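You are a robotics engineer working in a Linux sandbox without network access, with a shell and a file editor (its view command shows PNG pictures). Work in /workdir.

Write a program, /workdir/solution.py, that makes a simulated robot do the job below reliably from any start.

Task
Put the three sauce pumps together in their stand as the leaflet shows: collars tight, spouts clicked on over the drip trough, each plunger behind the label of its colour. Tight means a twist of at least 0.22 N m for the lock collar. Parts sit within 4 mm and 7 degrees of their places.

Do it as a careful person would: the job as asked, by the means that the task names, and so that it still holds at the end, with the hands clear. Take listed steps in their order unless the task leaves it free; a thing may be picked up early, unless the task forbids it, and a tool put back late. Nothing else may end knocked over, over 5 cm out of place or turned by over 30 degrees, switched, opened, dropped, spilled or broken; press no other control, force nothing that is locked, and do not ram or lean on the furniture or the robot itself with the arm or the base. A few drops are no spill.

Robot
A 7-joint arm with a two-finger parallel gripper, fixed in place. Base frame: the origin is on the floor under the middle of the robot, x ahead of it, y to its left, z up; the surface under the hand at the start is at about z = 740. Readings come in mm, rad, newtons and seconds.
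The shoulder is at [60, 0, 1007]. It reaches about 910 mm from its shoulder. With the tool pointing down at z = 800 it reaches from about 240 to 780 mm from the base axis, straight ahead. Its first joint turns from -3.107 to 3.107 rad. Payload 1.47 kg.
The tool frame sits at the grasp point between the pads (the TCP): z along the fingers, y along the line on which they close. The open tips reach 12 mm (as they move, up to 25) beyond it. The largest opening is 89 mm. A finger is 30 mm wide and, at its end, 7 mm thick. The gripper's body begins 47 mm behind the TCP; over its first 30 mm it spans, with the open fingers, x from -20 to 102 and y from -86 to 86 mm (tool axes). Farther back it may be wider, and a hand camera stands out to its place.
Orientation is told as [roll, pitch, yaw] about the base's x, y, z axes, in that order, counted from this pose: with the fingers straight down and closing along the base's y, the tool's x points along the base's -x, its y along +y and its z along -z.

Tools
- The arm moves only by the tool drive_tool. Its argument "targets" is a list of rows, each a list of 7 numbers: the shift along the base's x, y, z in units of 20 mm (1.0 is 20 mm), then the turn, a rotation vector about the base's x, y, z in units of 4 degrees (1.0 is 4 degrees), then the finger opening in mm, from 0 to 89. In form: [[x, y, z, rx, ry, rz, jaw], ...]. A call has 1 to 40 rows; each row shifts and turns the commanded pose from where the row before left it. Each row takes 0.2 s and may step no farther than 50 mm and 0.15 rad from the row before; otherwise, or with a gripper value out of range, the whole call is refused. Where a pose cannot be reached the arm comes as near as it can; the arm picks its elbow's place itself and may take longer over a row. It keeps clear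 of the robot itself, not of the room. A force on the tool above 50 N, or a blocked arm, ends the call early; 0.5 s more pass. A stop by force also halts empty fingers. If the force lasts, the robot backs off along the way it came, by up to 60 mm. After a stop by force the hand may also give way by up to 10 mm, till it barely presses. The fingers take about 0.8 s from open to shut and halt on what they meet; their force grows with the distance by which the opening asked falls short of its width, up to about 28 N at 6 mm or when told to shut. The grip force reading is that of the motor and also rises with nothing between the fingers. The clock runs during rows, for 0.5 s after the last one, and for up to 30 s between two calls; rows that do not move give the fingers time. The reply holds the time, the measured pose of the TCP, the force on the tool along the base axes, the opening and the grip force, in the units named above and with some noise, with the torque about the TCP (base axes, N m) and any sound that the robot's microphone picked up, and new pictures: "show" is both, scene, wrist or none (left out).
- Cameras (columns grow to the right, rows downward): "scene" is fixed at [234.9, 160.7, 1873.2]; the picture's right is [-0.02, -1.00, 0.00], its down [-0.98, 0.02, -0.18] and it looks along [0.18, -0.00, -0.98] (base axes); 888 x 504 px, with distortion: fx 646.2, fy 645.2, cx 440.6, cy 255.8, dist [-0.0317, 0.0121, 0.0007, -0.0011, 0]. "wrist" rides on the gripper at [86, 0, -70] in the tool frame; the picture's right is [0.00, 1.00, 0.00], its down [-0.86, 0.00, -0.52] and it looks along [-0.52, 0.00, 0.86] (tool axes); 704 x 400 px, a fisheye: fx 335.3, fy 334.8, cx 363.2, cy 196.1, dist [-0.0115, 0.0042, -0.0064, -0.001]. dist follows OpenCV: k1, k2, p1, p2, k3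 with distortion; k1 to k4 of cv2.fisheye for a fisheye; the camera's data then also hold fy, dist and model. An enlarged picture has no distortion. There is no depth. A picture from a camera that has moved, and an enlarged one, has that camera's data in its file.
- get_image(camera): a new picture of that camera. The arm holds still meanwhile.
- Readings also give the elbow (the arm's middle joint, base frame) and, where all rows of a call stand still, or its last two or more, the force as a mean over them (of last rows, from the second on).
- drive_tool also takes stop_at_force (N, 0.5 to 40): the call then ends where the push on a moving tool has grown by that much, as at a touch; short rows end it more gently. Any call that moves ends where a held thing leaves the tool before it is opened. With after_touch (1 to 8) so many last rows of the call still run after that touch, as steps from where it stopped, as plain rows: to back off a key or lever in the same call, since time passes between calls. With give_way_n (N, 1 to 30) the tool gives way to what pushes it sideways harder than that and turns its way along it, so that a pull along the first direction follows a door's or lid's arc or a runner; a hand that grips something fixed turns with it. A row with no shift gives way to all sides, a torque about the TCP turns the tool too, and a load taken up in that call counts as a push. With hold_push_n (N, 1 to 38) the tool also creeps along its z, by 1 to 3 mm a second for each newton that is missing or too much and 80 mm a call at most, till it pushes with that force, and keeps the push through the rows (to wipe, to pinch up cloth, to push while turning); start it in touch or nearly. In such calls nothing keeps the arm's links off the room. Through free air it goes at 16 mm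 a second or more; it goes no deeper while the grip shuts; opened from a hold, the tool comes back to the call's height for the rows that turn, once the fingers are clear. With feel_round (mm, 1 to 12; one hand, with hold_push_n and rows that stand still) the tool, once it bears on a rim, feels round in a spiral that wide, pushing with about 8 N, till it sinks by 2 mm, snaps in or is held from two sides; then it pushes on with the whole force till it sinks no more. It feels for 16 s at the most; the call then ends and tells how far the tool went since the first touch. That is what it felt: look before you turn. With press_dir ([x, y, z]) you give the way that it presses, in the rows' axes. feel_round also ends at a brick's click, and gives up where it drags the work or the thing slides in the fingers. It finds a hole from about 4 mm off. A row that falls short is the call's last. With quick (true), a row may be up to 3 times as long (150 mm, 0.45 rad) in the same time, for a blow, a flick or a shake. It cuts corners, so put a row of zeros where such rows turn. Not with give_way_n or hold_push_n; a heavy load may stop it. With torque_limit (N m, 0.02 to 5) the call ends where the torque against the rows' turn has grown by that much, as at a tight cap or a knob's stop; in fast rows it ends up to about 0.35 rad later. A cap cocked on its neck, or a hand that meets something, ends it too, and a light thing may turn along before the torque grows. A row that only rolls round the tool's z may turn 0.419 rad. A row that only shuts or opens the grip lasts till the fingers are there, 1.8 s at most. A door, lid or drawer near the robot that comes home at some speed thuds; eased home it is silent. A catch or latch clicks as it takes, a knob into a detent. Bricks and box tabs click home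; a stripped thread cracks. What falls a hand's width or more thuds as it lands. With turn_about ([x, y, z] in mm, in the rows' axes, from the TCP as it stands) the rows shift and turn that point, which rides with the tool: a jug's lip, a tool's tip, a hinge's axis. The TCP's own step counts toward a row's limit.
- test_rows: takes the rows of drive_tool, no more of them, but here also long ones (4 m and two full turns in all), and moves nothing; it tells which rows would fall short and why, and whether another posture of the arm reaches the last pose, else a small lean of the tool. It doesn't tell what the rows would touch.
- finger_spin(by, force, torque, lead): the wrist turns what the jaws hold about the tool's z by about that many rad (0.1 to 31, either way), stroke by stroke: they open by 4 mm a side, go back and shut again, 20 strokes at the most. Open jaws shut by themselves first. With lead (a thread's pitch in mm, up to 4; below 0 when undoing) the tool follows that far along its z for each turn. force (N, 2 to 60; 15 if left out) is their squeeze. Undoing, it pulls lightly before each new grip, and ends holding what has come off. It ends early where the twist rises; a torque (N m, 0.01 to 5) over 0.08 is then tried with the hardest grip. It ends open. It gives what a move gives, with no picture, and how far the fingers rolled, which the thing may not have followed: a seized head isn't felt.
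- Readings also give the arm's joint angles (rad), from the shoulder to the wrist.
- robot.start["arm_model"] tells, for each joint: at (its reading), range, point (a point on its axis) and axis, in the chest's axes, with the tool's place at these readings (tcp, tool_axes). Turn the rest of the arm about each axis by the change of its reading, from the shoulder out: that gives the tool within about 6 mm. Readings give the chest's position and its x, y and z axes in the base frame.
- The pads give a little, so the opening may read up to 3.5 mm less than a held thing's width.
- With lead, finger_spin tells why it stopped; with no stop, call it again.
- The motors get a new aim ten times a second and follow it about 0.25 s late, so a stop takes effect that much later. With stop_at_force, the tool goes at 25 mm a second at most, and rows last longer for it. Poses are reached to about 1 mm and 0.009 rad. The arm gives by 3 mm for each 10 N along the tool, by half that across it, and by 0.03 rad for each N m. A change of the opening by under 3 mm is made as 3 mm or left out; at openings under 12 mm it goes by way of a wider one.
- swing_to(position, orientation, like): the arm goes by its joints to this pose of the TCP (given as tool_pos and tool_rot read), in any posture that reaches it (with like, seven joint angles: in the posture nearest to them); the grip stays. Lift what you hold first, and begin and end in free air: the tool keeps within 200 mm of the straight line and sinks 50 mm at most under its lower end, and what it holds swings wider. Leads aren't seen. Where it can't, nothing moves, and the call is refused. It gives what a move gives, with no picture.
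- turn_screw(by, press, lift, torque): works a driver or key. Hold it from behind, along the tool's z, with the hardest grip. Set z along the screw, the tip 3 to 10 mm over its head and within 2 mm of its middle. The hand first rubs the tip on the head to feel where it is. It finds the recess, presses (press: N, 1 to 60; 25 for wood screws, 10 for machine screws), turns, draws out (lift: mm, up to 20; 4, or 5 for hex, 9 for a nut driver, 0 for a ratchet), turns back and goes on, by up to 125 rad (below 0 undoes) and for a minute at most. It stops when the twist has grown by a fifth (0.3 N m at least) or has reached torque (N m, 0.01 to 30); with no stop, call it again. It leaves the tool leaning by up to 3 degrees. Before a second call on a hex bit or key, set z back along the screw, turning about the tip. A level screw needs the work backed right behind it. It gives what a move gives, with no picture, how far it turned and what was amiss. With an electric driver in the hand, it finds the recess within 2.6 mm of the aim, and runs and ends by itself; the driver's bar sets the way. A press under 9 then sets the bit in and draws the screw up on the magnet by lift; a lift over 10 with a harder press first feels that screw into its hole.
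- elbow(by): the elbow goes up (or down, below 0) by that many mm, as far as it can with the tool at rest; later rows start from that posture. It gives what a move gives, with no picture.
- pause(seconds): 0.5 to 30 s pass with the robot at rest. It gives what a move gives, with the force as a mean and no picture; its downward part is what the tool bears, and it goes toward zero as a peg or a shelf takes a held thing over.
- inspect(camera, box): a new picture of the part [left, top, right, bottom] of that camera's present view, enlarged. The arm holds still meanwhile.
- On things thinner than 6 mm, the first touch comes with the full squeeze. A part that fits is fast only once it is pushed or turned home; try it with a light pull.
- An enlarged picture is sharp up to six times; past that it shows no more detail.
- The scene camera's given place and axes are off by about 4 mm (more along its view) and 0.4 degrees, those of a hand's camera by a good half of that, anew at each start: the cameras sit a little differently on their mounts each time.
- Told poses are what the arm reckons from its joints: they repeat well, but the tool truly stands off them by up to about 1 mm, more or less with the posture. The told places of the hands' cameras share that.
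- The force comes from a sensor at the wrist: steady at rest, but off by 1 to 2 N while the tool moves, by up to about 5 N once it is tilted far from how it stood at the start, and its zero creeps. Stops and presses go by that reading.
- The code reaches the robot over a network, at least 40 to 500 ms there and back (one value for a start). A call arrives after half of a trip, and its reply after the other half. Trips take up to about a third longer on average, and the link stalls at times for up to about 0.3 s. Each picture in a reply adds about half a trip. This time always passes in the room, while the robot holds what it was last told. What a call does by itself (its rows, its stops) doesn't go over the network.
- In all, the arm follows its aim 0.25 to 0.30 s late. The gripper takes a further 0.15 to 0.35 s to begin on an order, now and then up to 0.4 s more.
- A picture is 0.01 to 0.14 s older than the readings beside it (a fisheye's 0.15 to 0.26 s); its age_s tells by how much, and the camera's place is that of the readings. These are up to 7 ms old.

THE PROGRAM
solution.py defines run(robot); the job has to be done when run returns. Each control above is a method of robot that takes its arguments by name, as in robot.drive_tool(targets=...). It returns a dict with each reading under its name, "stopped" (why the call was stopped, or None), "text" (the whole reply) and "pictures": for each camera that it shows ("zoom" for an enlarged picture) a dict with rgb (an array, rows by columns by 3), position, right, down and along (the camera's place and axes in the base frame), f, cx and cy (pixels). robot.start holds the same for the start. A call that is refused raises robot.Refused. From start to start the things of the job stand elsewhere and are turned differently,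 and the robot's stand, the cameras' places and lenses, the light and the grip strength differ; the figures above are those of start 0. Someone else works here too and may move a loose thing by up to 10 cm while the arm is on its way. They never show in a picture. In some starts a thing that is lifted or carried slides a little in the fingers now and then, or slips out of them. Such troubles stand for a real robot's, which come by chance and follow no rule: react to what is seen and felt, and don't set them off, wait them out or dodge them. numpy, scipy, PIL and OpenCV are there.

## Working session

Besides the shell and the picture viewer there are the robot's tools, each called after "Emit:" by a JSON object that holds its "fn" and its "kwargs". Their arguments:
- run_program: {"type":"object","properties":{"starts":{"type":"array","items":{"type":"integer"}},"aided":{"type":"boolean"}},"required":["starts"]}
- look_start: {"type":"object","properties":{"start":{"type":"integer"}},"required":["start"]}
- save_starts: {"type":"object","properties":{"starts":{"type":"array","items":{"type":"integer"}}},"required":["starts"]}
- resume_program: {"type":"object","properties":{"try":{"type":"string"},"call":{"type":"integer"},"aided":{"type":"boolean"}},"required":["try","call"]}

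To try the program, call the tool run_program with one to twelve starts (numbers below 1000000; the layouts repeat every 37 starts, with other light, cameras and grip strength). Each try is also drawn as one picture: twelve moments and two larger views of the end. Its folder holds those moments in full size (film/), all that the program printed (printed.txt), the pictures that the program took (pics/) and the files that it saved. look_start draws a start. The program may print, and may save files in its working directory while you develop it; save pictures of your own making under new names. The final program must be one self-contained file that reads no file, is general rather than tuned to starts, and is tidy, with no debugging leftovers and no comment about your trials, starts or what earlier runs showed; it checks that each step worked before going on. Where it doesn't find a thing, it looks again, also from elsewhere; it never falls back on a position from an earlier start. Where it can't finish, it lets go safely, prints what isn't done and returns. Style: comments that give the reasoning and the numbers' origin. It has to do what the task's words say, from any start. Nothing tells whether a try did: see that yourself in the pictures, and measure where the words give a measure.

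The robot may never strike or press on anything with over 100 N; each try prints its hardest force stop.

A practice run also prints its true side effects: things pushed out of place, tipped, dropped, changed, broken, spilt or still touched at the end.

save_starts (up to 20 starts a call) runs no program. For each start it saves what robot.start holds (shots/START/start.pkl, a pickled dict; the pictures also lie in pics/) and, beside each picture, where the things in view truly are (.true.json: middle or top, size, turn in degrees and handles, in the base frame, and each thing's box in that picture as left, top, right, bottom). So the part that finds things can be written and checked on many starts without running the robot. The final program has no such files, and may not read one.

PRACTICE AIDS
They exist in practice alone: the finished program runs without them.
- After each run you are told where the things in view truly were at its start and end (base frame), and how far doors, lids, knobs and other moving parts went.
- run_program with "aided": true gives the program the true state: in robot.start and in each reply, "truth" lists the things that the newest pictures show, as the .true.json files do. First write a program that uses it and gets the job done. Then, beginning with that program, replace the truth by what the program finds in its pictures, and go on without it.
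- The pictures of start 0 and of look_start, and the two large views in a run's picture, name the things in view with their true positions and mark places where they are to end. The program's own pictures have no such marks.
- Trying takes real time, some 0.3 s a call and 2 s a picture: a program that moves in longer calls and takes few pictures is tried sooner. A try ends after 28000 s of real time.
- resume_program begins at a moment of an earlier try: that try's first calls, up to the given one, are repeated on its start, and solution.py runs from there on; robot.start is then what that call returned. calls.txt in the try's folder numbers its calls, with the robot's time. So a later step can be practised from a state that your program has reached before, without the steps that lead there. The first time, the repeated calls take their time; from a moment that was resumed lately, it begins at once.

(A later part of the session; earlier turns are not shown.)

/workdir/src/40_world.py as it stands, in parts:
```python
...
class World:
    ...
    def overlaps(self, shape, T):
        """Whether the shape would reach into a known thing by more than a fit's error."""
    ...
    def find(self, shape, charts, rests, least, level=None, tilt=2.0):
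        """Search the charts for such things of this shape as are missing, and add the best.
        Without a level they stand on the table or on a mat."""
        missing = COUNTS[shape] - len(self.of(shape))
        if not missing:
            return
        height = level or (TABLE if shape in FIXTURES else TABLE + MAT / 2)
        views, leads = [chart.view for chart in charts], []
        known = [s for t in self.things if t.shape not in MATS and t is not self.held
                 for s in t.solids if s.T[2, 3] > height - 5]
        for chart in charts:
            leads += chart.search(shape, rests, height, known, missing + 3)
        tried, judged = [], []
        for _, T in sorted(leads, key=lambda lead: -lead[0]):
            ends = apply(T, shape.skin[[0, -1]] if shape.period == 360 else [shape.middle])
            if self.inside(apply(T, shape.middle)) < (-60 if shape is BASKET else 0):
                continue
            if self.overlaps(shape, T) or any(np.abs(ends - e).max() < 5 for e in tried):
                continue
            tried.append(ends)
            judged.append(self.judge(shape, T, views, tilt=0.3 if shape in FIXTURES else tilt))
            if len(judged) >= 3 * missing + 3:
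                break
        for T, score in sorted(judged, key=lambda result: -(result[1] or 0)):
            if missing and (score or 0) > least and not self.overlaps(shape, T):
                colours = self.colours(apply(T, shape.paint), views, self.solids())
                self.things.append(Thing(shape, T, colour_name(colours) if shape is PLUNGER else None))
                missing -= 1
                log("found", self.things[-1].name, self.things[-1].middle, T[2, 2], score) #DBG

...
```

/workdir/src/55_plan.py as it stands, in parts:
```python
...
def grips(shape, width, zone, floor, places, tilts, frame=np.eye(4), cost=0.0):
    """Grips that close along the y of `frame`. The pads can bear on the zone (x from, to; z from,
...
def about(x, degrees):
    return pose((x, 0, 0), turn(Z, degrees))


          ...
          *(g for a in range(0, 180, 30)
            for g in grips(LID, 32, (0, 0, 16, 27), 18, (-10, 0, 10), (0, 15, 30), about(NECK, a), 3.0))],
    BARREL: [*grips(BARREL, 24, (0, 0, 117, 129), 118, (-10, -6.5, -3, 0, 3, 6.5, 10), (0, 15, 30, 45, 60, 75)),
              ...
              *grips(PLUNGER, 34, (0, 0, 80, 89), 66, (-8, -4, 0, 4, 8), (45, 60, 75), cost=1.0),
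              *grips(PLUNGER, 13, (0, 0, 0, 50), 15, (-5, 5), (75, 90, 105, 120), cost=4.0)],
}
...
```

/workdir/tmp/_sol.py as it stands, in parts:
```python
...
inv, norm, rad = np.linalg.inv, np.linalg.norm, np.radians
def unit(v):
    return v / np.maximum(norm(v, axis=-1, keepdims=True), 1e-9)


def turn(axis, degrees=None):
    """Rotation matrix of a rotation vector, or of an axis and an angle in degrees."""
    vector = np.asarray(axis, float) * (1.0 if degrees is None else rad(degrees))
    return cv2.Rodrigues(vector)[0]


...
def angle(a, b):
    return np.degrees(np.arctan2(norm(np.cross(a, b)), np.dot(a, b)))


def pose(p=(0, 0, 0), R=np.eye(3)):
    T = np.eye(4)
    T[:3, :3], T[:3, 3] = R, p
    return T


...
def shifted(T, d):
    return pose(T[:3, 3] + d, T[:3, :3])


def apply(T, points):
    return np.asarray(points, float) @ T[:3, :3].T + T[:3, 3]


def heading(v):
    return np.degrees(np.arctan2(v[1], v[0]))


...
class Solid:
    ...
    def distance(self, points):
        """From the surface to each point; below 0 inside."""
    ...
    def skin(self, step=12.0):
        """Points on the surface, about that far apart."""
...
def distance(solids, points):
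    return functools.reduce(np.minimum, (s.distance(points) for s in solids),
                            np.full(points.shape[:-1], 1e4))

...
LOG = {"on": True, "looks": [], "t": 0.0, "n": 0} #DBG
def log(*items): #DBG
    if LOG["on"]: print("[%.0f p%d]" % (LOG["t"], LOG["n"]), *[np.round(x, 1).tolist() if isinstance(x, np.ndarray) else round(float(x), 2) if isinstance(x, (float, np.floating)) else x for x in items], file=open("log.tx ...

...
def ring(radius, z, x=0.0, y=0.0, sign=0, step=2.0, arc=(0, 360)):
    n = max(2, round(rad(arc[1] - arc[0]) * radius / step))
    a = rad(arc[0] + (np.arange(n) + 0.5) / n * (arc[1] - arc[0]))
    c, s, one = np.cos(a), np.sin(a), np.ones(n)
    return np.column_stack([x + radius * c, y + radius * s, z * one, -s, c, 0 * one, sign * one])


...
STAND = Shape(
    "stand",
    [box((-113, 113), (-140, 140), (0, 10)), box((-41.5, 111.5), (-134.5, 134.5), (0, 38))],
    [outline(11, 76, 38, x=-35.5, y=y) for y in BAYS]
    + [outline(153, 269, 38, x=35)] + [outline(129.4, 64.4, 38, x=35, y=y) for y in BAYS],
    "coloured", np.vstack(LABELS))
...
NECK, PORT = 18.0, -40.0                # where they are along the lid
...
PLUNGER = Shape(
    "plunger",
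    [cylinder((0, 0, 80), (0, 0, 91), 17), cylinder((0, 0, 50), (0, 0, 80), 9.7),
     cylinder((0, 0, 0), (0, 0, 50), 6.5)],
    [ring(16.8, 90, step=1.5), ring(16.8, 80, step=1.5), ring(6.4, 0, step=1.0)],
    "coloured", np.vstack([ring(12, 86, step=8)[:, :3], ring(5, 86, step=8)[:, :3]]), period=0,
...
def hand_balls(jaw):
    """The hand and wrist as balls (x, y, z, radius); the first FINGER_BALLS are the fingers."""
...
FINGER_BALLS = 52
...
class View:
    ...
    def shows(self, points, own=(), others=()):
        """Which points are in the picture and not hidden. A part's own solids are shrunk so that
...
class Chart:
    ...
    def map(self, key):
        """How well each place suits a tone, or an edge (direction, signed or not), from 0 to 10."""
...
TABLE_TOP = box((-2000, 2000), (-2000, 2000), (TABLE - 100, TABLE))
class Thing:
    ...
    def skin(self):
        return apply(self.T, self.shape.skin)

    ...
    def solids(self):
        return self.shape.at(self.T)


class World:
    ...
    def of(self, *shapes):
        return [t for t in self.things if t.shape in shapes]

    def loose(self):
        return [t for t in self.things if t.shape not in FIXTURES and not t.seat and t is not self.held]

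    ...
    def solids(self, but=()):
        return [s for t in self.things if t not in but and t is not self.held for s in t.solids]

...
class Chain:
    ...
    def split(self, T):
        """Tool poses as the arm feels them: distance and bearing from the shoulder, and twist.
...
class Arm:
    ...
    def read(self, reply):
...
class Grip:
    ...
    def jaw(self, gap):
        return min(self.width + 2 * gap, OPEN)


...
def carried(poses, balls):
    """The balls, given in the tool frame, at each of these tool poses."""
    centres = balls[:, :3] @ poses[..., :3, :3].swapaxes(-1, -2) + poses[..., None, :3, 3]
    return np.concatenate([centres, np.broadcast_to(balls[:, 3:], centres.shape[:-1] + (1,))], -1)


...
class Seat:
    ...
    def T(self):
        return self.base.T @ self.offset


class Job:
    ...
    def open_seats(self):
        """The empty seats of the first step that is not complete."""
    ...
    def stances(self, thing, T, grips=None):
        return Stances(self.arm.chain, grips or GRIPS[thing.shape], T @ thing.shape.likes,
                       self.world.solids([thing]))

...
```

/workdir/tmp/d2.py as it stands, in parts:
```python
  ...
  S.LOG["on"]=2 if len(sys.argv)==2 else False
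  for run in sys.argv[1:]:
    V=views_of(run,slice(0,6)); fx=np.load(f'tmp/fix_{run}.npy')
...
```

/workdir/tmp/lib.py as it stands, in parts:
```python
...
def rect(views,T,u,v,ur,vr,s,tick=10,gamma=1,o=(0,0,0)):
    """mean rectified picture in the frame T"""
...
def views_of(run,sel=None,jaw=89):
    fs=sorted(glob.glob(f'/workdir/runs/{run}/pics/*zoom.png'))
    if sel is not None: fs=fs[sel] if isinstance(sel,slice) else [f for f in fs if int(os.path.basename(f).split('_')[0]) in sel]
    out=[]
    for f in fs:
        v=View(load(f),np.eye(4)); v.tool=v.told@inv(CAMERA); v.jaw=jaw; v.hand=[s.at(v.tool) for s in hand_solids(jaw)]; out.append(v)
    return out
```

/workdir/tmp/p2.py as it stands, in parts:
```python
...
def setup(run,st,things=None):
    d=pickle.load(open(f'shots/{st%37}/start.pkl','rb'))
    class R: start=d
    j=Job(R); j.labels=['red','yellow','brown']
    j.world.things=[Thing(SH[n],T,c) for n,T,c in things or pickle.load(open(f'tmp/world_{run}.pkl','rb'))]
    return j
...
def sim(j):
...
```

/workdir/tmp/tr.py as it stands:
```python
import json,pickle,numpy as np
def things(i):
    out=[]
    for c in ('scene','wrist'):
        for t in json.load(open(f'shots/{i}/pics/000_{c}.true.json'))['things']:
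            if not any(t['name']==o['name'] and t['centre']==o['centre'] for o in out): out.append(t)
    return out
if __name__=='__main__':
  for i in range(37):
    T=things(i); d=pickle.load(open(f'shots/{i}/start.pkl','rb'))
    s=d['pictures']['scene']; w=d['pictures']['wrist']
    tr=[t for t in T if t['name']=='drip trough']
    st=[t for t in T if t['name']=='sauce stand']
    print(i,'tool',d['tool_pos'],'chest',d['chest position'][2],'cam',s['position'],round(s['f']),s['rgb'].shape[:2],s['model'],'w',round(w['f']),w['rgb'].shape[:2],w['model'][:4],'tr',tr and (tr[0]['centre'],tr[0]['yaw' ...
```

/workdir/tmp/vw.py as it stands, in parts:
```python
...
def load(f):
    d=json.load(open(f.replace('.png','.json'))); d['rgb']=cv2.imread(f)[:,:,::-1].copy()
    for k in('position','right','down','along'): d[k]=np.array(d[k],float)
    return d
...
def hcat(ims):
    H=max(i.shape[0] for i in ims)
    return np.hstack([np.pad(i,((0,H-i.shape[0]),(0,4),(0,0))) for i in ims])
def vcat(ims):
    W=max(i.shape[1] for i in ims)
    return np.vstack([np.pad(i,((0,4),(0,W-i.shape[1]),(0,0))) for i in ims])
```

```bash
cd /workdir; cat > tmp/p3.py <<'E'
from p2 import *
def top(j,extra=(),c=None,span=900,s=1.0):
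    W=j.world; c=W.of(STAND)[0].middle if c is None else c
    n=int(span*s); im=np.full((n,n,3),255,np.uint8)
    px=lambda P:np.column_stack([(c[1]-P[:,1])*s+n/2,(c[0]-P[:,0])*s+n/2]).astype(np.int32)
    for sol in sorted(W.solids(),key=lambda x:x.skin()[:,2].max()):
        P=sol.skin(); h=int(np.clip((P[:,2].max()-740)*1.3,0,220))
        hull=cv2.convexHull(px(P)); cv2.fillPoly(im,[hull],(230-h,230-h//2,230-h)); cv2.polylines(im,[hull],True,(0,0,0))
    for B in extra:
        for b,q in zip(B,px(B)): cv2.circle(im,tuple(map(int,q)),int(b[3]*s),(0,0,255))
    for r in (300,500,700): cv2.circle(im,tuple(map(int,px(j.arm.chain.shoulder[None])[0])),int(r*s),(255,0,0))
    return im
def why(j,thing,T,most=12):
    st=j.stances(thing,T); names={}
    out=[]
    for k,g in enumerate(st.grips):
        ok=np.isfinite(st.costs[k])
        if not ok.any(): continue
        best=(-99,)
        for tool in st.tools[k,ok]:
            ways=np.array([tool@pose(-d*Z) for d in (0,20,50)]); B=carried(ways,hand_balls(g.jaw(3.5))); B2=carried(np.array([shifted(tool,d*Z) for d in (0,12,25,50,80)]),hand_balls(g.width)); B=np.vstack([B,B2]); B[:,FINGER_BALLS:,3]+=3.5
            worst=min(((s.distance(B[...,:3])-B[...,3]).min(),n,int((s.distance(B[...,:3])-B[...,3]).min(0).argmin())) for n,s in [(t.name,s) for t in j.world.things if t is not thing for s in t.solids]+[('table',TABLE_TOP)])
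            best=max(best,worst+(round(angle(tool[:3,2],-Z)),round(j.arm.chain.split(tool)[2])))
        out.append((round(best[0],1),*best[1:],'k',k,'w',g.width,'th',round(angle(-Z,g.G[:3,2]))))
    print(thing.name,len(out),'reachable of',len(st.grips))
    for o in sorted(out,reverse=True)[:most]: print('   ',*o)
if __name__=='__main__':
    S.LOG['on']=False; ims=[]
    for st in sys.argv[1:]:
        j=setup(f'012_start{st}',int(st)); sim(j); seats=j.open_seats()
        for t in j.world.loose():
            if t.shape is seats[0].shape:
                print(st,t.middle,j.arm.chain.split(t.T)[0],t.T[:3,2]); why(j,t,t.T,6); why(j,t,seats[0].T,6)
        ims.append(top(j,span=1000,s=.65))
    cv2.imwrite('tmp/m1.png',hcat(ims))
E
python3 tmp/p3.py 1 3 4
```

```text
FAIL there is no way to take hold of a jar and put it in
1 [184.94 704.36 801.85] 721.2657367173395 [-0.09 -0.09 -0.99]
jar 0 reachable of 100
jar 66 reachable of 100
    52.2 jar 41 15 -107 k 99 w 2.5 th 15
    52.2 jar 26 15 77 k 87 w 2.5 th 15
    52.2 jar 15 15 -103 k 86 w 2.5 th 15
    52.2 jar 0 15 73 k 74 w 2.5 th 15
    51.0 jar 28 0 77 k 88 w 2.5 th 0
    51.0 jar 1 0 74 k 75 w 2.5 th 0
FAIL there is no way to take hold of a red plunger and put it in
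3 [429.38 241.25 753.55] 396.6135312655868 [0.76 0.62 0.18]
red plunger 28 reachable of 41
    -1.3 table 26 30 -166 k 40 w 13 th 75
    -1.3 table 15 30 14 k 33 w 13 th 75
    -2.1 stand 26 18 8 k 34 w 13 th 90
    -2.1 stand 15 18 -172 k 39 w 13 th 90
    -2.9 jar 55 24 -168 k 22 w 34 th 60
    -3.8 jar 55 24 -169 k 27 w 34 th 60
red plunger 35 reachable of 41
    28.6 collar 26 15 121 k 14 w 34 th 15
    28.6 collar 15 15 -59 k 0 w 34 th 15
    28.5 barrel 26 30 106 k 9 w 34 th 30
    28.5 barrel 15 30 133 k 5 w 34 th 30
    28.1 barrel 26 15 -46 k 8 w 34 th 15
    28.1 barrel 15 15 134 k 6 w 34 th 15
FAIL there is no way to take hold of a lid and put it in
4 [ 91.92 623.12 761.95] 622.8504510953845 [-0.07  0.08 -0.99]
lid 0 reachable of 178
lid 168 reachable of 178
    17.9 jar 41 15 7 k 139 w 32 th 15
    17.9 jar 0 15 7 k 127 w 32 th 15
    16.5 jar 41 30 157 k 118 w 32 th 30
    16.5 jar 41 30 -23 k 111 w 32 th 30
    16.5 jar 41 15 7 k 135 w 32 th 15
    16.5 jar 26 30 37 k 155 w 32 th 30
```

View /workdir/tmp/m1.png

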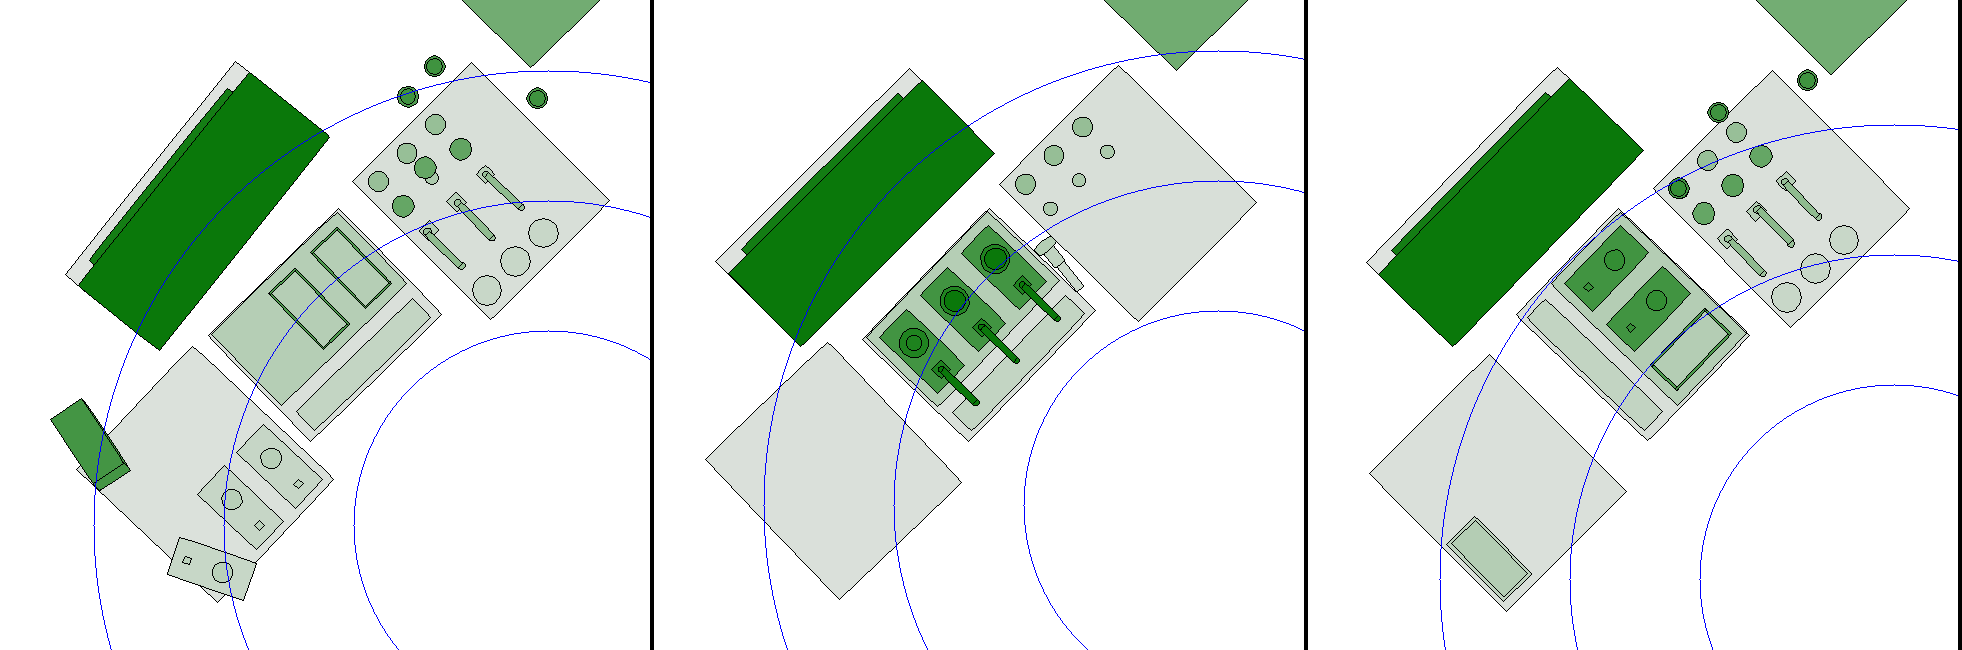

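```bash
cd /workdir; cat > tmp/a.py <<'E'
from p3 import *
j=setup('012_start3',3); st=j.world.of(STAND)[0]
pl=[t for t in j.world.of(PLUNGER) if t.T[2,2]<.5][0]
L=inv(st.T)@pl.T
print('tip',L[:3,3],'knob',apply(L,(0,0,85)))
why(j,pl,pl.T,14)
V=views_of('012_start3'); fx=np.load('tmp/fix_012_start3.npy')
for v in V: v.camera=v.told@fx
ims=[rect([v],st.T,X,Y,(-130,30),(-200,-110),5,10,1,(0,0,14)) for v in V if v.shows(pl.skin).mean()>.8]
cv2.imwrite('tmp/m1.png',vcat([hcat(ims[:2]),hcat(ims[2:4])]))
E
python3 tmp/a.py; python3 - <<'E'
import sys; sys.path.insert(0,'/workdir/tmp')
import os; os.chdir('/workdir')
from tr import things
for i in (11,33,34):
    print(i,[(t['name'],t['centre'],t['yaw']) for t in things(i) if ('plunger' in t['name'] or 'stand' in t['name'] or 'barrel' in t['name'])])
E
```

```text
tip [ -72.77 -148.54    6.91] knob [  10.34 -158.24   21.86]
red plunger 28 reachable of 41
    -2.8 stand 0 24 -168 k 22 w 34 th 60
    -3.7 stand 0 24 -169 k 27 w 34 th 60
    -4.1 tray 85 24 12 k 25 w 34 th 60
    -5.0 stand 49 5 6 k 33 w 13 th 75
    -5.6 stand 49 35 6 k 29 w 34 th 45
    -5.8 stand 50 10 6 k 34 w 13 th 90
    -5.9 tray 85 24 11 k 20 w 34 th 60
    -6.2 stand 49 5 6 k 21 w 34 th 75
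    -6.5 tray 26 24 -169 k 31 w 34 th 60
    -6.6 stand 41 39 7 k 35 w 13 th 105
    -7.0 tray 85 24 11 k 16 w 34 th 60
    -7.5 spout 68 15 -171 k 30 w 34 th 75
    -7.5 spout 67 15 -170 k 26 w 34 th 75
    -7.5 spout 53 15 9 k 17 w 34 th 75
11 [('sauce stand', [300.0, 389.0, 759.0], -39.0), ('pump barrel', [520.0, 332.0, 812.0], -45.0), ('red plunger', [481.0, 294.0, 794.0], -45.0), ('pump barrel', [563.0, 288.0, 812.0], -45.0), ('yellow plunger', [525.0, 250.0, 794.0], -45.0), ('pump barrel', [704.0, 257.0, 804.0], -33.0), ('brown plunger', [559.0, 192.0, 760.0], 100.0)]
33 [('sauce stand', [369.0, 389.0, 759.0], -44.0), ('pump barrel', [590.0, 332.0, 812.0], -45.0), ('red plunger', [552.0, 294.0, 794.0], -45.0), ('pump barrel', [745.0, 273.0, 804.0], -86.0), ('yellow plunger', [596.0, 250.0, 794.0], -45.0), ('pump barrel', [678.0, 244.0, 812.0], -45.0), ('brown plunger', [653.0, 192.0, 761.0], 108.0)]
34 [('sauce stand', [350.0, 361.0, 759.0], -47.0), ('pump barrel', [659.0, 315.0, 754.0], 31.0), ('red plunger', [517.0, 258.0, 794.0], -45.0), ('pump barrel', [737.0, 173.0, 804.0], 172.0), ('yellow plunger', [561.0, 214.0, 794.0], -45.0), ('pump barrel', [716.0, 230.0, 804.0], -51.0), ('brown plunger', [605.0, 171.0, 794.0], -45.0)]
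```

View /workdir/tmp/m1.png

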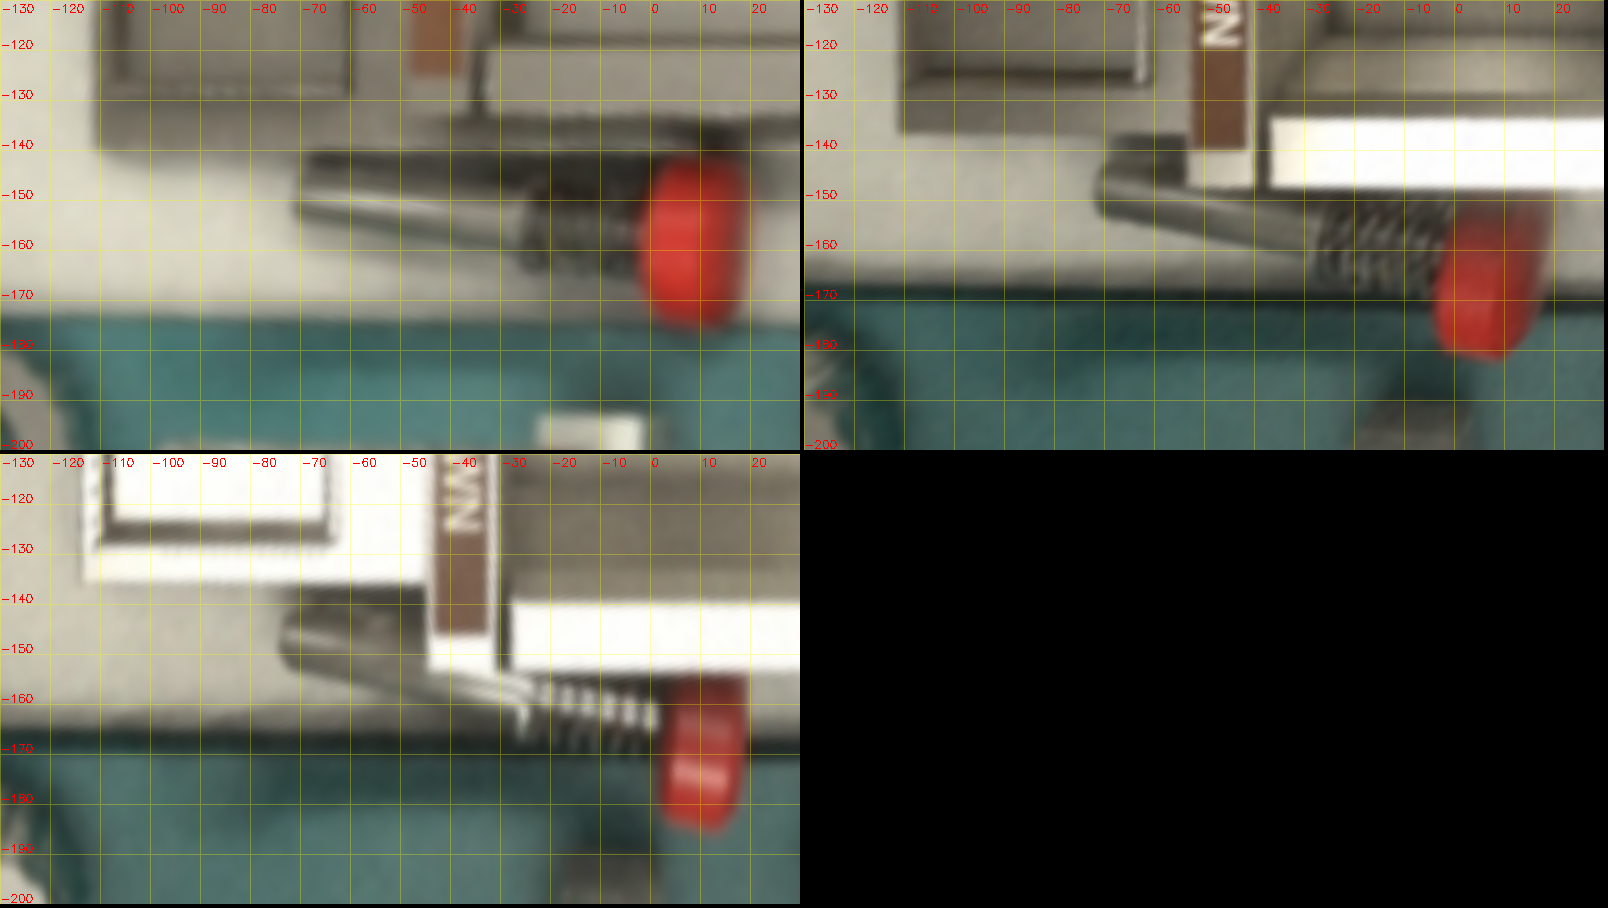

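```bash
cd /workdir; cat > tmp/a.py <<'E'
from lib import *
from tr import things
fx=np.load('tmp/fix_46.npy')
V={n:views_of('011_start46',[n],34)[0] for n in (81,101,127,139,150,152,154)}
for v in V.values(): v.camera=v.told@fx
print([(t['name'],t['centre']) for t in things(9) if 'plunger' in t['name']])
ims=[]
for n,c in ((81,(498,-233)),(101,(498,-233)),(101,(498,-295)),(127,(498,-357)),(127,(498,-295))):
    v=V[n]; T=pose((*c,748)); k=apply(T,(0,0,85)); d=unit(v.eye-k); u=unit(np.cross(Z,d)); w=np.cross(d,u)
    im=rect([v],pose(k),u,w,(-25,25),(-35,25),7,5,.7)
    el=np.degrees(np.arcsin(d[2]))
    for r,z,col in ((17,80,(0,255,0)),(17,90,(255,255,0))):
        P=apply(T,ring(r,z,step=2)[:,:3]); ray=P-v.eye; Q=v.eye+ray*((k-v.eye)@d/(ray@d))[:,None]-k
        for a,b in zip(Q@u,Q@w): cv2.circle(im,(int((a+25)*7),int((25-b)*7)),1,col,-1)
    cv2.putText(im,'%d el %.0f'%(n,el),(120,410),0,.6,(255,255,255),2); ims.append(im)
cv2.imwrite('tmp/m1.png',hcat(ims))
E
python3 tmp/a.py
```

```text
[('red plunger', [498.0, -233.0, 794.0]), ('yellow plunger', [498.0, -295.0, 794.0]), ('brown plunger', [498.0, -357.0, 794.0])]
```

View /workdir/tmp/m1.png

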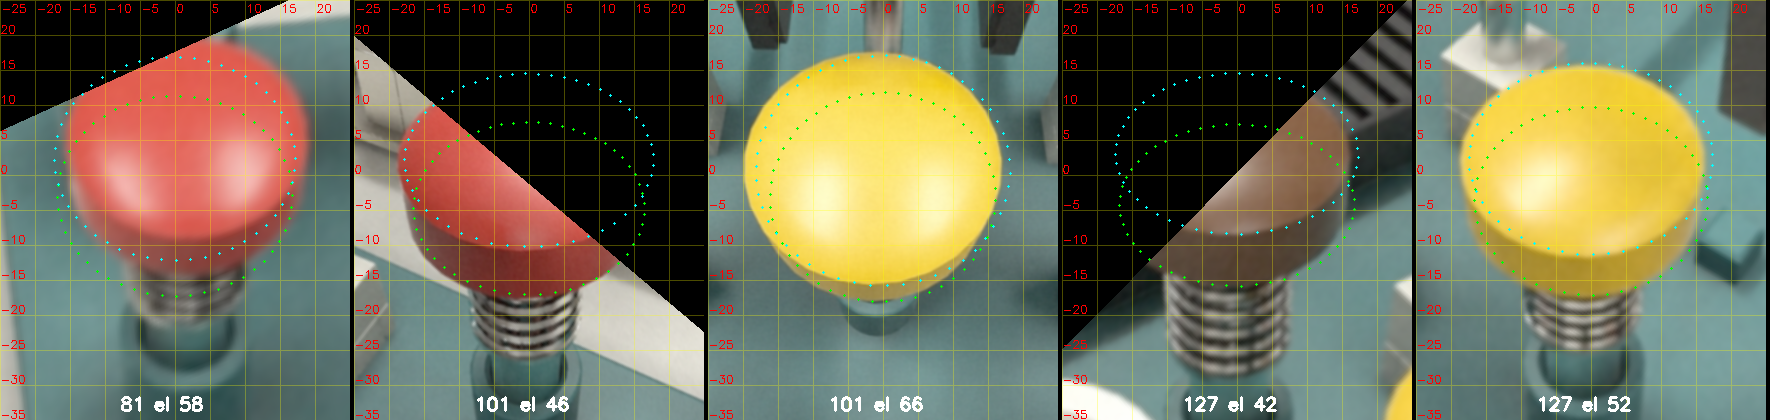

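```bash
cd /workdir; python3 - <<'E'
p='src/55_plan.py'; s=open(p).read()
s=s.replace('''              *grips(PLUNGER, 13, (0, 0, 0, 50), 15, (-5, 5), (75, 90, 105, 120), cost=4.0)],''','''              *grips(PLUNGER, 19.4, (0, 0, 50, 78), 47, (-8, -5, 5, 8), (90, 105), cost=4.0),
              *(g for a in (-90, 90) for g in grips(PLUNGER, 11, (-6, 6, 11, 16), 10.7, (0,), (0,),
                                                    pose((0, 0, 85.5), turn(X, a)), 5.0))],''')
s=s.replace("about(NECK, a), 3.0))","about(NECK, a), 6.0))")
open(p,'w').write(s)
p='src/40_world.py'; s=open(p).read()
s=s.replace('''        for T, score in sorted(judged, key=lambda result: -(result[1] or 0)):
            if missing and (score or 0) > least and not self.overlaps(shape, T):
''','''        # A thing upside down shows only some of the edges of an upright one, and so suits it too.
        judged = [(T, (score or 0) * (0.75 if T[2, 2] < -0.5 else 1)) for T, score in judged]
        for T, score in sorted(judged, key=lambda result: -result[1]):
            if LOG.get("all"): log("   lead", shape.name, apply(T, shape.middle), T[2, 2], heading(T[:3, 0]), score) #DBG
            if missing and score > least and not self.overlaps(shape, T):
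''')
open(p,'w').write(s)
E
sed -i 's/^  for run in sys.argv/  S.LOG["all"]=len(sys.argv)==2\n  for run in sys.argv/' tmp/d2.py
python3 tmp/d2.py 012_start4 | grep -E "lid|start"; python3 tmp/d2.py 012_start1 | grep -E "jar|start"
```

```text
[0 p0]    lead lid [217.5, 496.4, 758.7] 1.0 44.83 0.63
[0 p0] found lid [217.5, 496.4, 758.7] 1.0 0.63
[0 p0]    lead lid [155.3, 558.6, 758.9] 1.0 44.95 0.59
[0 p0] found lid [155.3, 558.6, 758.9] 1.0 0.59
[0 p0]    lead lid [93.2, 621.6, 758.3] 1.0 44.74 0.48
[0 p0]    lead lid [181.1, 584.2, 757.9] 1.0 -135.83 0.42
[0 p0]    lead lid [691.9, 77.0, 757.3] 1.0 44.74 0.33
[0 p0]    lead lid [788.6, -23.0, 757.4] 1.0 44.75 0.33
[0 p0]    lead lid [763.0, 143.0, 757.8] 1.0 44.84 0.26
[0 p0]    lead lid [679.8, 65.6, 757.6] 1.0 -135.2 0.26
[0 p0]    lead lid [728.2, 109.7, 757.8] 1.0 45.13 0.24
[0 p0]    lead lid [669.0, 53.8, 757.4] 1.0 -135.04 0.23
[0 p0]    lead lid [744.1, 128.6, 757.4] 1.0 44.8 0.2
[0 p0]    lead lid [92.3, 623.0, 756.8] -1.0 44.49 0.63
[0 p0] found lid [92.3, 623.0, 756.8] -1.0 0.63
[0 p0]    lead lid [92.6, 621.9, 758.3] 0.99 44.98 0.52
[0 p0]    lead lid [118.1, 648.0, 757.5] -0.99 -135.26 0.4
[0 p0]    lead lid [789.2, -22.9, 757.5] 1.0 44.74 0.34
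012_start4 23s {} ['drip trough [ 2. -3. -0.] 0']
[0 p0]    lead jar [266.5, 557.5, 799.3] 1.0 42.53 0.71
[0 p0] found jar [266.5, 557.5, 799.3] 1.0 0.71
[0 p0]    lead jar [190.5, 582.6, 799.4] 1.0 46.65 0.63
[0 p0] found jar [190.5, 582.6, 799.4] 1.0 0.63
[0 p0]    lead jar [279.0, 568.8, 799.2] 1.0 42.67 0.47
[0 p0]    lead jar [255.4, 547.1, 799.1] 1.0 42.7 0.45
[0 p0]    lead jar [187.1, 708.1, 798.6] 1.0 30.56 0.44
[0 p0]    lead jar [178.3, 701.5, 798.6] 1.0 30.61 0.43
[0 p0]    lead jar [306.4, 520.8, 799.1] 1.0 42.66 0.35
[0 p0]    lead jar [207.6, 569.0, 799.2] 1.0 47.25 0.32
[0 p0]    lead jar [204.2, 614.3, 799.2] 1.0 134.82 0.31
[0 p0]    lead jar [276.9, 546.2, 799.2] 1.0 42.53 0.31
[0 p0]    lead jar [634.8, 14.8, 799.3] 1.0 44.99 0.2
[0 p0]    lead jar [630.4, 11.0, 799.1] 1.0 45.07 0.19
[0 p0]    lead jar [186.4, 705.2, 798.8] 0.99 33.02 0.65
[0 p0] found jar [186.4, 705.2, 798.8] 0.99 0.65
[0 p0]    lead jar [188.3, 704.9, 804.0] -0.08 -124.9 0.62
[0 p0]    lead jar [184.7, 704.3, 798.8] -0.99 33.41 0.55
[0 p0]    lead jar [186.0, 703.1, 804.2] 0.04 -108.36 0.51
[0 p0]    lead jar [170.4, 692.3, 799.5] -1.0 33.47 0.36
[0 p0]    lead jar [195.9, 689.6, 803.9] 0.01 136.95 0.29
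012_start1 29s {} []
```

```bash
cd /workdir; ls runs; cat src/*.py > solution.py; python3 -c "import ast;ast.parse(open('solution.py').read())"; wc -l solution.py; tail -3 tmp/load.txt
```

```text
002_start1
004_start24
005_start0
006_start0
007_start0
008_start0
009_start9
010_start9
011_start46
012_start1
012_start16
012_start19
012_start22
012_start3
012_start4
1617 solution.py
00:33:29 225 0.00 0.01 0.13 1/124 3722
00:33:59 225 0.00 0.01 0.12 1/124 3728
00:34:29 225 0.00 0.00 0.11 2/124 3734
```

Emit:
{"fn": "run_program", "kwargs": {"starts": [37,83,56,59,40,41]}}

```text
start 37: the program ran to its end; ended at 502 s after 231 calls; force stops 0; side effects: none; picture: runs/013_start37/film.png
truly, at the start (base frame, mm): sauce stand middle [495.0, 140.0, 759.0], turned -86.0 degrees; sauce jar middle [618.0, 544.0, 803.0], turned 1.0 degrees; sauce jar middle [549.0, 440.0, 803.0], turned -89.0 degrees; sauce jar middle [551.0, 352.0, 803.0], turned -89.0 degrees; pump lid middle [399.0, 437.0, 761.0], turned -89.0 degrees; pump lid middle [397.0, 525.0, 761.0], turned -89.0 degrees; pump barrel middle [602.0, -83.0, 812.0], turned -90.0 degrees; red plunger middle [548.0, -83.0, 794.0], turned -90.0 degrees; pump barrel middle [602.0, -145.0, 812.0], turned -90.0 degrees; yellow plunger middle [548.0, -145.0, 794.0], turned -90.0 degrees; pump lid middle [401.0, 349.0, 761.0], turned -89.0 degrees; pump barrel middle [641.0, -280.0, 804.0], turned -95.0 degrees; brown plunger middle [548.0, -207.0, 794.0], turned -90.0 degrees; drip trough middle [480.0, -282.0, 758.0], turned 0.0 degrees; lock collar middle [367.0, -83.0, 756.0], turned -90.0 degrees; pump spout middle [459.0, -83.0, 776.0], turned -90.0 degrees
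truly, at the end (base frame, mm): sauce stand middle [495.0, 140.0, 759.0], turned -86.0 degrees; sauce jar middle [523.0, 232.0, 803.0], turned -86.0 degrees; sauce jar middle [531.0, 143.0, 803.0], turned -86.0 degrees; sauce jar middle [538.0, 53.0, 803.0], turned -86.0 degrees; pump lid middle [537.0, 53.0, 864.0], turned -86.0 degrees; pump lid middle [531.0, 143.0, 864.0], turned -86.0 degrees; pump barrel middle [602.0, -83.0, 812.0], turned -90.0 degrees; red plunger middle [548.0, -83.0, 794.0], turned -90.0 degrees; pump barrel middle [602.0, -145.0, 812.0], turned -90.0 degrees; yellow plunger middle [548.0, -145.0, 794.0], turned -90.0 degrees; pump lid middle [430.0, 297.0, 770.0], turned -75.0 degrees; pump barrel middle [641.0, -280.0, 804.0], turned -95.0 degrees; brown plunger middle [548.0, -207.0, 794.0], turned -90.0 degrees; drip trough middle [411.0, 134.0, 758.0], turned 95.0 degrees; lock collar middle [367.0, -83.0, 756.0], turned -90.0 degrees; pump spout middle [459.0, -83.0, 776.0], turned -90.0 degrees
The lid slipped out of the fingers; looking again
A lid is missing; looking again
There is no way to take hold of a lid and put it in; looking again
There is no way to take hold of a lid and put it in; looking again
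There is no way to take hold of a lid and put it in; looking again
There is no way to take hold of a lid and put it in; looking again
There is no way to take hold of a lid and put it in; looking again
There is no way to take hold of a lid and put it in; looking again
There is no way to take hold of a lid and put it in; looking again
There is no way to take hold of a lid and put it in; looking again
There is no way to take hold of a lid and put it in; looking again
There is no way to take hold of a lid and put it in; looking again

start 83: the program ran to its end; ended at 911 s after 426 calls; force stops 0; side effects: none; picture: runs/013_start83/film.png
truly, at the start (base frame, mm): sauce stand middle [440.0, -25.0, 759.0], turned -90.0 degrees; sauce jar middle [505.0, 373.0, 803.0], turned -90.0 degrees; sauce jar middle [505.0, 285.0, 803.0], turned -90.0 degrees; sauce jar middle [529.0, 184.0, 803.0], turned -60.0 degrees; pump lid middle [355.0, 285.0, 761.0], turned -90.0 degrees; pump lid middle [355.0, 373.0, 761.0], turned -90.0 degrees; pump barrel middle [552.0, -233.0, 812.0], turned -90.0 degrees; red plunger middle [498.0, -233.0, 794.0], turned -90.0 degrees; pump barrel middle [552.0, -295.0, 812.0], turned -90.0 degrees; yellow plunger middle [498.0, -295.0, 794.0], turned -90.0 degrees; pump lid middle [355.0, 197.0, 761.0], turned -90.0 degrees; pump barrel middle [552.0, -357.0, 812.0], turned -90.0 degrees; brown plunger middle [498.0, -357.0, 794.0], turned -90.0 degrees; drip trough middle [430.0, -432.0, 758.0], turned 0.0 degrees; lock collar middle [312.0, -220.0, 756.0], turned -56.0 degrees; pump spout middle [409.0, -233.0, 776.0], turned -90.0 degrees
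truly, at the end (base frame, mm): sauce stand middle [440.0, -25.0, 759.0], turned -90.0 degrees; sauce jar middle [475.0, 64.0, 803.0], turned -89.0 degrees; sauce jar middle [475.0, -26.0, 803.0], turned -90.0 degrees; sauce jar middle [475.0, -116.0, 803.0], turned -90.0 degrees; pump lid middle [475.0, -116.0, 864.0], turned -89.0 degrees; pump lid middle [475.0, -26.0, 864.0], turned -89.0 degrees; pump barrel middle [493.0, -26.0, 830.0], turned -53.0 degrees; red plunger middle [498.0, -234.0, 794.0], turned -90.0 degrees; pump barrel middle [493.0, 64.0, 830.0], turned -46.0 degrees; yellow plunger middle [498.0, -296.0, 794.0], turned -90.0 degrees; pump lid middle [475.0, 64.0, 864.0], turned -89.0 degrees; pump barrel middle [493.0, -116.0, 830.0], turned -75.0 degrees; brown plunger middle [498.0, -358.0, 794.0], turned -90.0 degrees; drip trough middle [356.0, -25.0, 758.0], turned -90.0 degrees; lock collar middle [493.0, -116.0, 878.0], turned -69.0 degrees; pump spout middle [409.0, -234.0, 776.0], turned -90.0 degrees
The collar slipped out of the fingers; looking again
The spout slipped out of the fingers; looking again
The spout is not where it was; looking again
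The spout is not where it was; looking again
The spout is not where it was; looking again
The spout is not where it was; looking again
The spout is not where it was; looking again
The spout is not where it was; looking again
The spout is not where it was; looking again
The spout is not where it was; looking again
The spout is not where it was; looking again
The spout is not where it was; looking again

start 56: the program ran to its end; ended at 689 s after 430 calls; force stops 0; side effects: sp collar2 is still touched; picture: runs/013_start56/film.png
truly, at the start (base frame, mm): sauce stand middle [341.0, 356.0, 759.0], turned -46.0 degrees; sauce jar middle [96.0, 693.0, 803.0], turned 130.0 degrees; sauce jar middle [152.0, 613.0, 803.0], turned -44.0 degrees; pump lid middle [47.0, 506.0, 761.0], turned -44.0 degrees; pump lid middle [-16.0, 567.0, 761.0], turned -44.0 degrees; pump barrel middle [677.0, 310.0, 754.0], turned -30.0 degrees; red plunger middle [517.0, 258.0, 794.0], turned -45.0 degrees; pump barrel middle [599.0, 253.0, 812.0], turned -45.0 degrees; yellow plunger middle [561.0, 214.0, 794.0], turned -45.0 degrees; pump lid middle [111.0, 444.0, 761.0], turned -44.0 degrees; pump barrel middle [803.0, 307.0, 754.0], turned -46.0 degrees; brown plunger middle [605.0, 171.0, 794.0], turned -45.0 degrees; drip trough middle [610.0, 69.0, 758.0], turned 45.0 degrees; lock collar middle [389.0, 130.0, 756.0], turned -45.0 degrees; pump spout middle [454.0, 195.0, 776.0], turned -45.0 degrees; lock collar middle [433.0, 86.0, 756.0], turned -45.0 degrees
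truly, at the end (base frame, mm): sauce stand middle [341.0, 356.0, 759.0], turned -46.0 degrees; sauce jar middle [305.0, 447.0, 803.0], turned 134.0 degrees; sauce jar middle [367.0, 379.0, 803.0], turned -46.0 degrees; sauce jar middle [428.0, 315.0, 803.0], turned -46.0 degrees; pump lid middle [366.0, 379.0, 864.0], turned -46.0 degrees; pump lid middle [336.0, 476.0, 870.0], turned 134.0 degrees; pump barrel middle [441.0, 328.0, 830.0], turned 177.0 degrees; red plunger middle [517.0, 258.0, 794.0], turned -45.0 degrees; pump barrel middle [326.0, 466.0, 835.0], turned -16.0 degrees; yellow plunger middle [561.0, 214.0, 794.0], turned -45.0 degrees; pump lid middle [427.0, 316.0, 864.0], turned -46.0 degrees; pump barrel middle [379.0, 392.0, 830.0], turned 29.0 degrees; brown plunger middle [605.0, 171.0, 794.0], turned -45.0 degrees; drip trough middle [280.0, 299.0, 758.0], turned 134.0 degrees; lock collar middle [389.0, 130.0, 756.0], turned -45.0 degrees; pump spout middle [454.0, 195.0, 776.0], turned -45.0 degrees
The barrel stuck 4 mm above its seat; looking again
The barrel stuck 5 mm above its seat; looking again
The collar stuck 11 mm above its seat; looking again
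The collar stuck 11 mm above its seat; looking again
The collar stuck 11 mm above its seat; looking again
The collar stuck 11 mm above its seat; looking again
The collar stuck 11 mm above its seat; looking again
The collar stuck 12 mm above its seat; looking again
The collar stuck 12 mm above its seat; looking again
The collar stuck 12 mm above its seat; looking again
The collar stuck 8 mm above its seat; looking again
The collar stuck 5 mm above its seat; looking again

start 59: the program ran to its end; ended at 1022 s after 531 calls; force stops 0; side effects: none; picture: runs/013_start59/film.png
truly, at the start (base frame, mm): sauce stand middle [333.0, 359.0, 759.0], turned -53.0 degrees; sauce jar middle [135.0, 751.0, 801.0], turned 85.0 degrees; sauce jar middle [145.0, 609.0, 803.0], turned -44.0 degrees; sauce jar middle [208.0, 548.0, 803.0], turned -44.0 degrees; pump lid middle [41.0, 501.0, 761.0], turned -44.0 degrees; pump lid middle [-23.0, 562.0, 761.0], turned -44.0 degrees; pump barrel middle [707.0, 253.0, 804.0], turned 36.0 degrees; red plunger middle [517.0, 258.0, 794.0], turned -45.0 degrees; pump barrel middle [599.0, 253.0, 812.0], turned -45.0 degrees; yellow plunger middle [561.0, 214.0, 794.0], turned -45.0 degrees; pump lid middle [104.0, 440.0, 761.0], turned -44.0 degrees; pump barrel middle [744.0, 167.0, 804.0], turned -125.0 degrees; brown plunger middle [605.0, 171.0, 794.0], turned -45.0 degrees; drip trough middle [610.0, 69.0, 758.0], turned 45.0 degrees; lock collar middle [389.0, 130.0, 756.0], turned -45.0 degrees; pump spout middle [454.0, 195.0, 776.0], turned -45.0 degrees
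truly, at the end (base frame, mm): sauce stand middle [333.0, 359.0, 759.0], turned -53.0 degrees; sauce jar middle [306.0, 451.0, 803.0], turned 127.0 degrees; sauce jar middle [362.0, 381.0, 803.0], turned -52.0 degrees; sauce jar middle [416.0, 310.0, 803.0], turned -51.0 degrees; pump lid middle [306.0, 450.0, 864.0], turned -53.0 degrees; pump lid middle [362.0, 381.0, 864.0], turned -51.0 degrees; pump barrel middle [429.0, 320.0, 830.0], turned 59.0 degrees; red plunger middle [515.0, 259.0, 794.0], turned -45.0 degrees; pump barrel middle [320.0, 462.0, 830.0], turned -8.0 degrees; yellow plunger middle [375.0, 393.0, 891.0], turned -22.0 degrees; pump lid middle [415.0, 309.0, 864.0], turned -51.0 degrees; pump barrel middle [375.0, 393.0, 830.0], turned -83.0 degrees; brown plunger middle [320.0, 462.0, 891.0], turned 8.0 degrees; drip trough middle [265.0, 309.0, 758.0], turned 127.0 degrees; lock collar middle [429.0, 321.0, 878.0], turned -30.0 degrees; pump spout middle [247.0, 405.0, 895.0], turned -53.0 degrees
The lid slipped out of the fingers; looking again
The lid stuck 9 mm above its seat; looking again
The spout stuck 4 mm above its seat; looking again
There is no way to take hold of a red plunger and put it in; looking again
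There is no way to take hold of a red plunger and put it in; looking again
There is no way to take hold of a red plunger and put it in; looking again
There is no way to take hold of a red plunger and put it in; looking again
There is no way to take hold of a red plunger and put it in; looking again
There is no way to take hold of a red plunger and put it in; looking again
There is no way to take hold of a red plunger and put it in; looking again
There is no way to take hold of a red plunger and put it in; looking again
There is no way to take hold of a red plunger and put it in; looking again

start 40: the program ran to its end; ended at 219 s after 127 calls; force stops 0; side effects: none; picture: runs/013_start40/film.png
truly, at the start (base frame, mm): sauce stand middle [337.0, 366.0, 759.0], turned -44.0 degrees; sauce jar middle [109.0, 705.0, 803.0], turned -47.0 degrees; sauce jar middle [170.0, 641.0, 803.0], turned -47.0 degrees; sauce jar middle [230.0, 577.0, 803.0], turned -47.0 degrees; pump lid middle [61.0, 538.0, 761.0], turned -47.0 degrees; pump lid middle [0.0, 602.0, 761.0], turned -47.0 degrees; pump barrel middle [583.0, 290.0, 812.0], turned -118.0 degrees; red plunger middle [430.0, 240.0, 752.0], turned 134.0 degrees; pump barrel middle [734.0, 233.0, 804.0], turned -130.0 degrees; yellow plunger middle [561.0, 214.0, 794.0], turned -45.0 degrees; pump lid middle [113.0, 427.0, 761.0], turned 144.0 degrees; pump barrel middle [643.0, 209.0, 812.0], turned -45.0 degrees; brown plunger middle [605.0, 171.0, 794.0], turned -45.0 degrees; drip trough middle [610.0, 69.0, 758.0], turned 45.0 degrees; lock collar middle [389.0, 130.0, 756.0], turned -45.0 degrees; pump spout middle [454.0, 195.0, 776.0], turned -45.0 degrees
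truly, at the end (base frame, mm): sauce stand middle [337.0, 366.0, 759.0], turned -44.0 degrees; sauce jar middle [109.0, 705.0, 803.0], turned -47.0 degrees; sauce jar middle [297.0, 455.0, 803.0], turned -45.0 degrees; sauce jar middle [427.0, 330.0, 803.0], turned -44.0 degrees; pump lid middle [61.0, 538.0, 761.0], turned -47.0 degrees; pump lid middle [0.0, 602.0, 761.0], turned -47.0 degrees; pump barrel middle [583.0, 290.0, 812.0], turned -118.0 degrees; red plunger middle [430.0, 240.0, 752.0], turned 134.0 degrees; pump barrel middle [734.0, 233.0, 804.0], turned -130.0 degrees; yellow plunger middle [561.0, 214.0, 794.0], turned -45.0 degrees; pump lid middle [113.0, 427.0, 761.0], turned 144.0 degrees; pump barrel middle [643.0, 209.0, 812.0], turned -45.0 degrees; brown plunger middle [605.0, 171.0, 794.0], turned -45.0 degrees; drip trough middle [280.0, 306.0, 758.0], turned 136.0 degrees; lock collar middle [389.0, 130.0, 756.0], turned -45.0 degrees; pump spout middle [454.0, 195.0, 776.0], turned -45.0 degrees
There is no way to take hold of a jar and put it in; looking again
There is no way to take hold of a jar and put it in; looking again
There is no way to take hold of a jar and put it in; looking again
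There is no way to take hold of a jar and put it in; looking again
There is no way to take hold of a jar and put it in; looking again
There is no way to take hold of a jar and put it in; looking again
There is no way to take hold of a jar and put it in; looking again
There is no way to take hold of a jar and put it in; looking again
There is no way to take hold of a jar and put it in; looking again
There is no way to take hold of a jar and put it in; looking again
There is no way to take hold of a jar and put it in; looking again
There is no way to take hold of a jar and put it in; looking again

start 41: the program ran to its end; ended at 1040 s after 513 calls; force stops 0; side effects: none; picture: runs/013_start41/film.png
truly, at the start (base frame, mm): sauce stand middle [452.0, 402.0, 759.0], turned -134.0 degrees; sauce jar middle [192.0, 744.0, 803.0], turned 104.0 degrees; sauce jar middle [262.0, 665.0, 803.0], turned -45.0 degrees; sauce jar middle [375.0, 605.0, 803.0], turned 117.0 degrees; pump lid middle [155.0, 559.0, 761.0], turned -45.0 degrees; pump lid middle [93.0, 621.0, 761.0], turned -45.0 degrees; pump barrel middle [661.0, 332.0, 812.0], turned -45.0 degrees; red plunger middle [623.0, 294.0, 794.0], turned -45.0 degrees; pump barrel middle [829.0, 135.0, 804.0], turned -58.0 degrees; yellow plunger middle [667.0, 250.0, 794.0], turned -45.0 degrees; pump lid middle [218.0, 496.0, 761.0], turned -45.0 degrees; pump barrel middle [778.0, 272.0, 804.0], turned -44.0 degrees; brown plunger middle [711.0, 206.0, 794.0], turned -45.0 degrees; drip trough middle [716.0, 105.0, 758.0], turned 45.0 degrees; lock collar middle [495.0, 166.0, 756.0], turned -45.0 degrees; pump spout middle [560.0, 231.0, 776.0], turned -45.0 degrees
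truly, at the end (base frame, mm): sauce stand middle [452.0, 402.0, 759.0], turned -134.0 degrees; sauce jar middle [539.0, 443.0, 803.0], turned 47.0 degrees; sauce jar middle [416.0, 312.0, 803.0], turned -133.0 degrees; sauce jar middle [477.0, 378.0, 803.0], turned 47.0 degrees; pump lid middle [478.0, 378.0, 864.0], turned -133.0 degrees; pump lid middle [417.0, 312.0, 864.0], turned -133.0 degrees; pump barrel middle [430.0, 300.0, 830.0], turned -28.0 degrees; red plunger middle [623.0, 294.0, 794.0], turned -45.0 degrees; pump barrel middle [491.0, 365.0, 830.0], turned 3.0 degrees; yellow plunger middle [491.0, 365.0, 891.0], turned -12.0 degrees; pump lid middle [540.0, 444.0, 864.0], turned -133.0 degrees; pump barrel middle [553.0, 431.0, 830.0], turned 18.0 degrees; brown plunger middle [430.0, 299.0, 891.0], turned -27.0 degrees; drip trough middle [392.0, 461.0, 758.0], turned 46.0 degrees; lock collar middle [553.0, 432.0, 878.0], turned -9.0 degrees; pump spout middle [423.0, 428.0, 895.0], turned -132.0 degrees
There is no way to take hold of a red plunger and put it in; looking again
There is no way to take hold of a red plunger and put it in; looking again
There is no way to take hold of a red plunger and put it in; looking again
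There is no way to take hold of a red plunger and put it in; looking again
There is no way to take hold of a red plunger and put it in; looking again
There is no way to take hold of a red plunger and put it in; looking again
There is no way to take hold of a red plunger and put it in; looking again
There is no way to take hold of a red plunger and put it in; looking again
There is no way to take hold of a red plunger and put it in; looking again
There is no way to take hold of a red plunger and put it in; looking again
There is no way to take hold of a red plunger and put it in; looking again
There is no way to take hold of a red plunger and put it in; looking again
```

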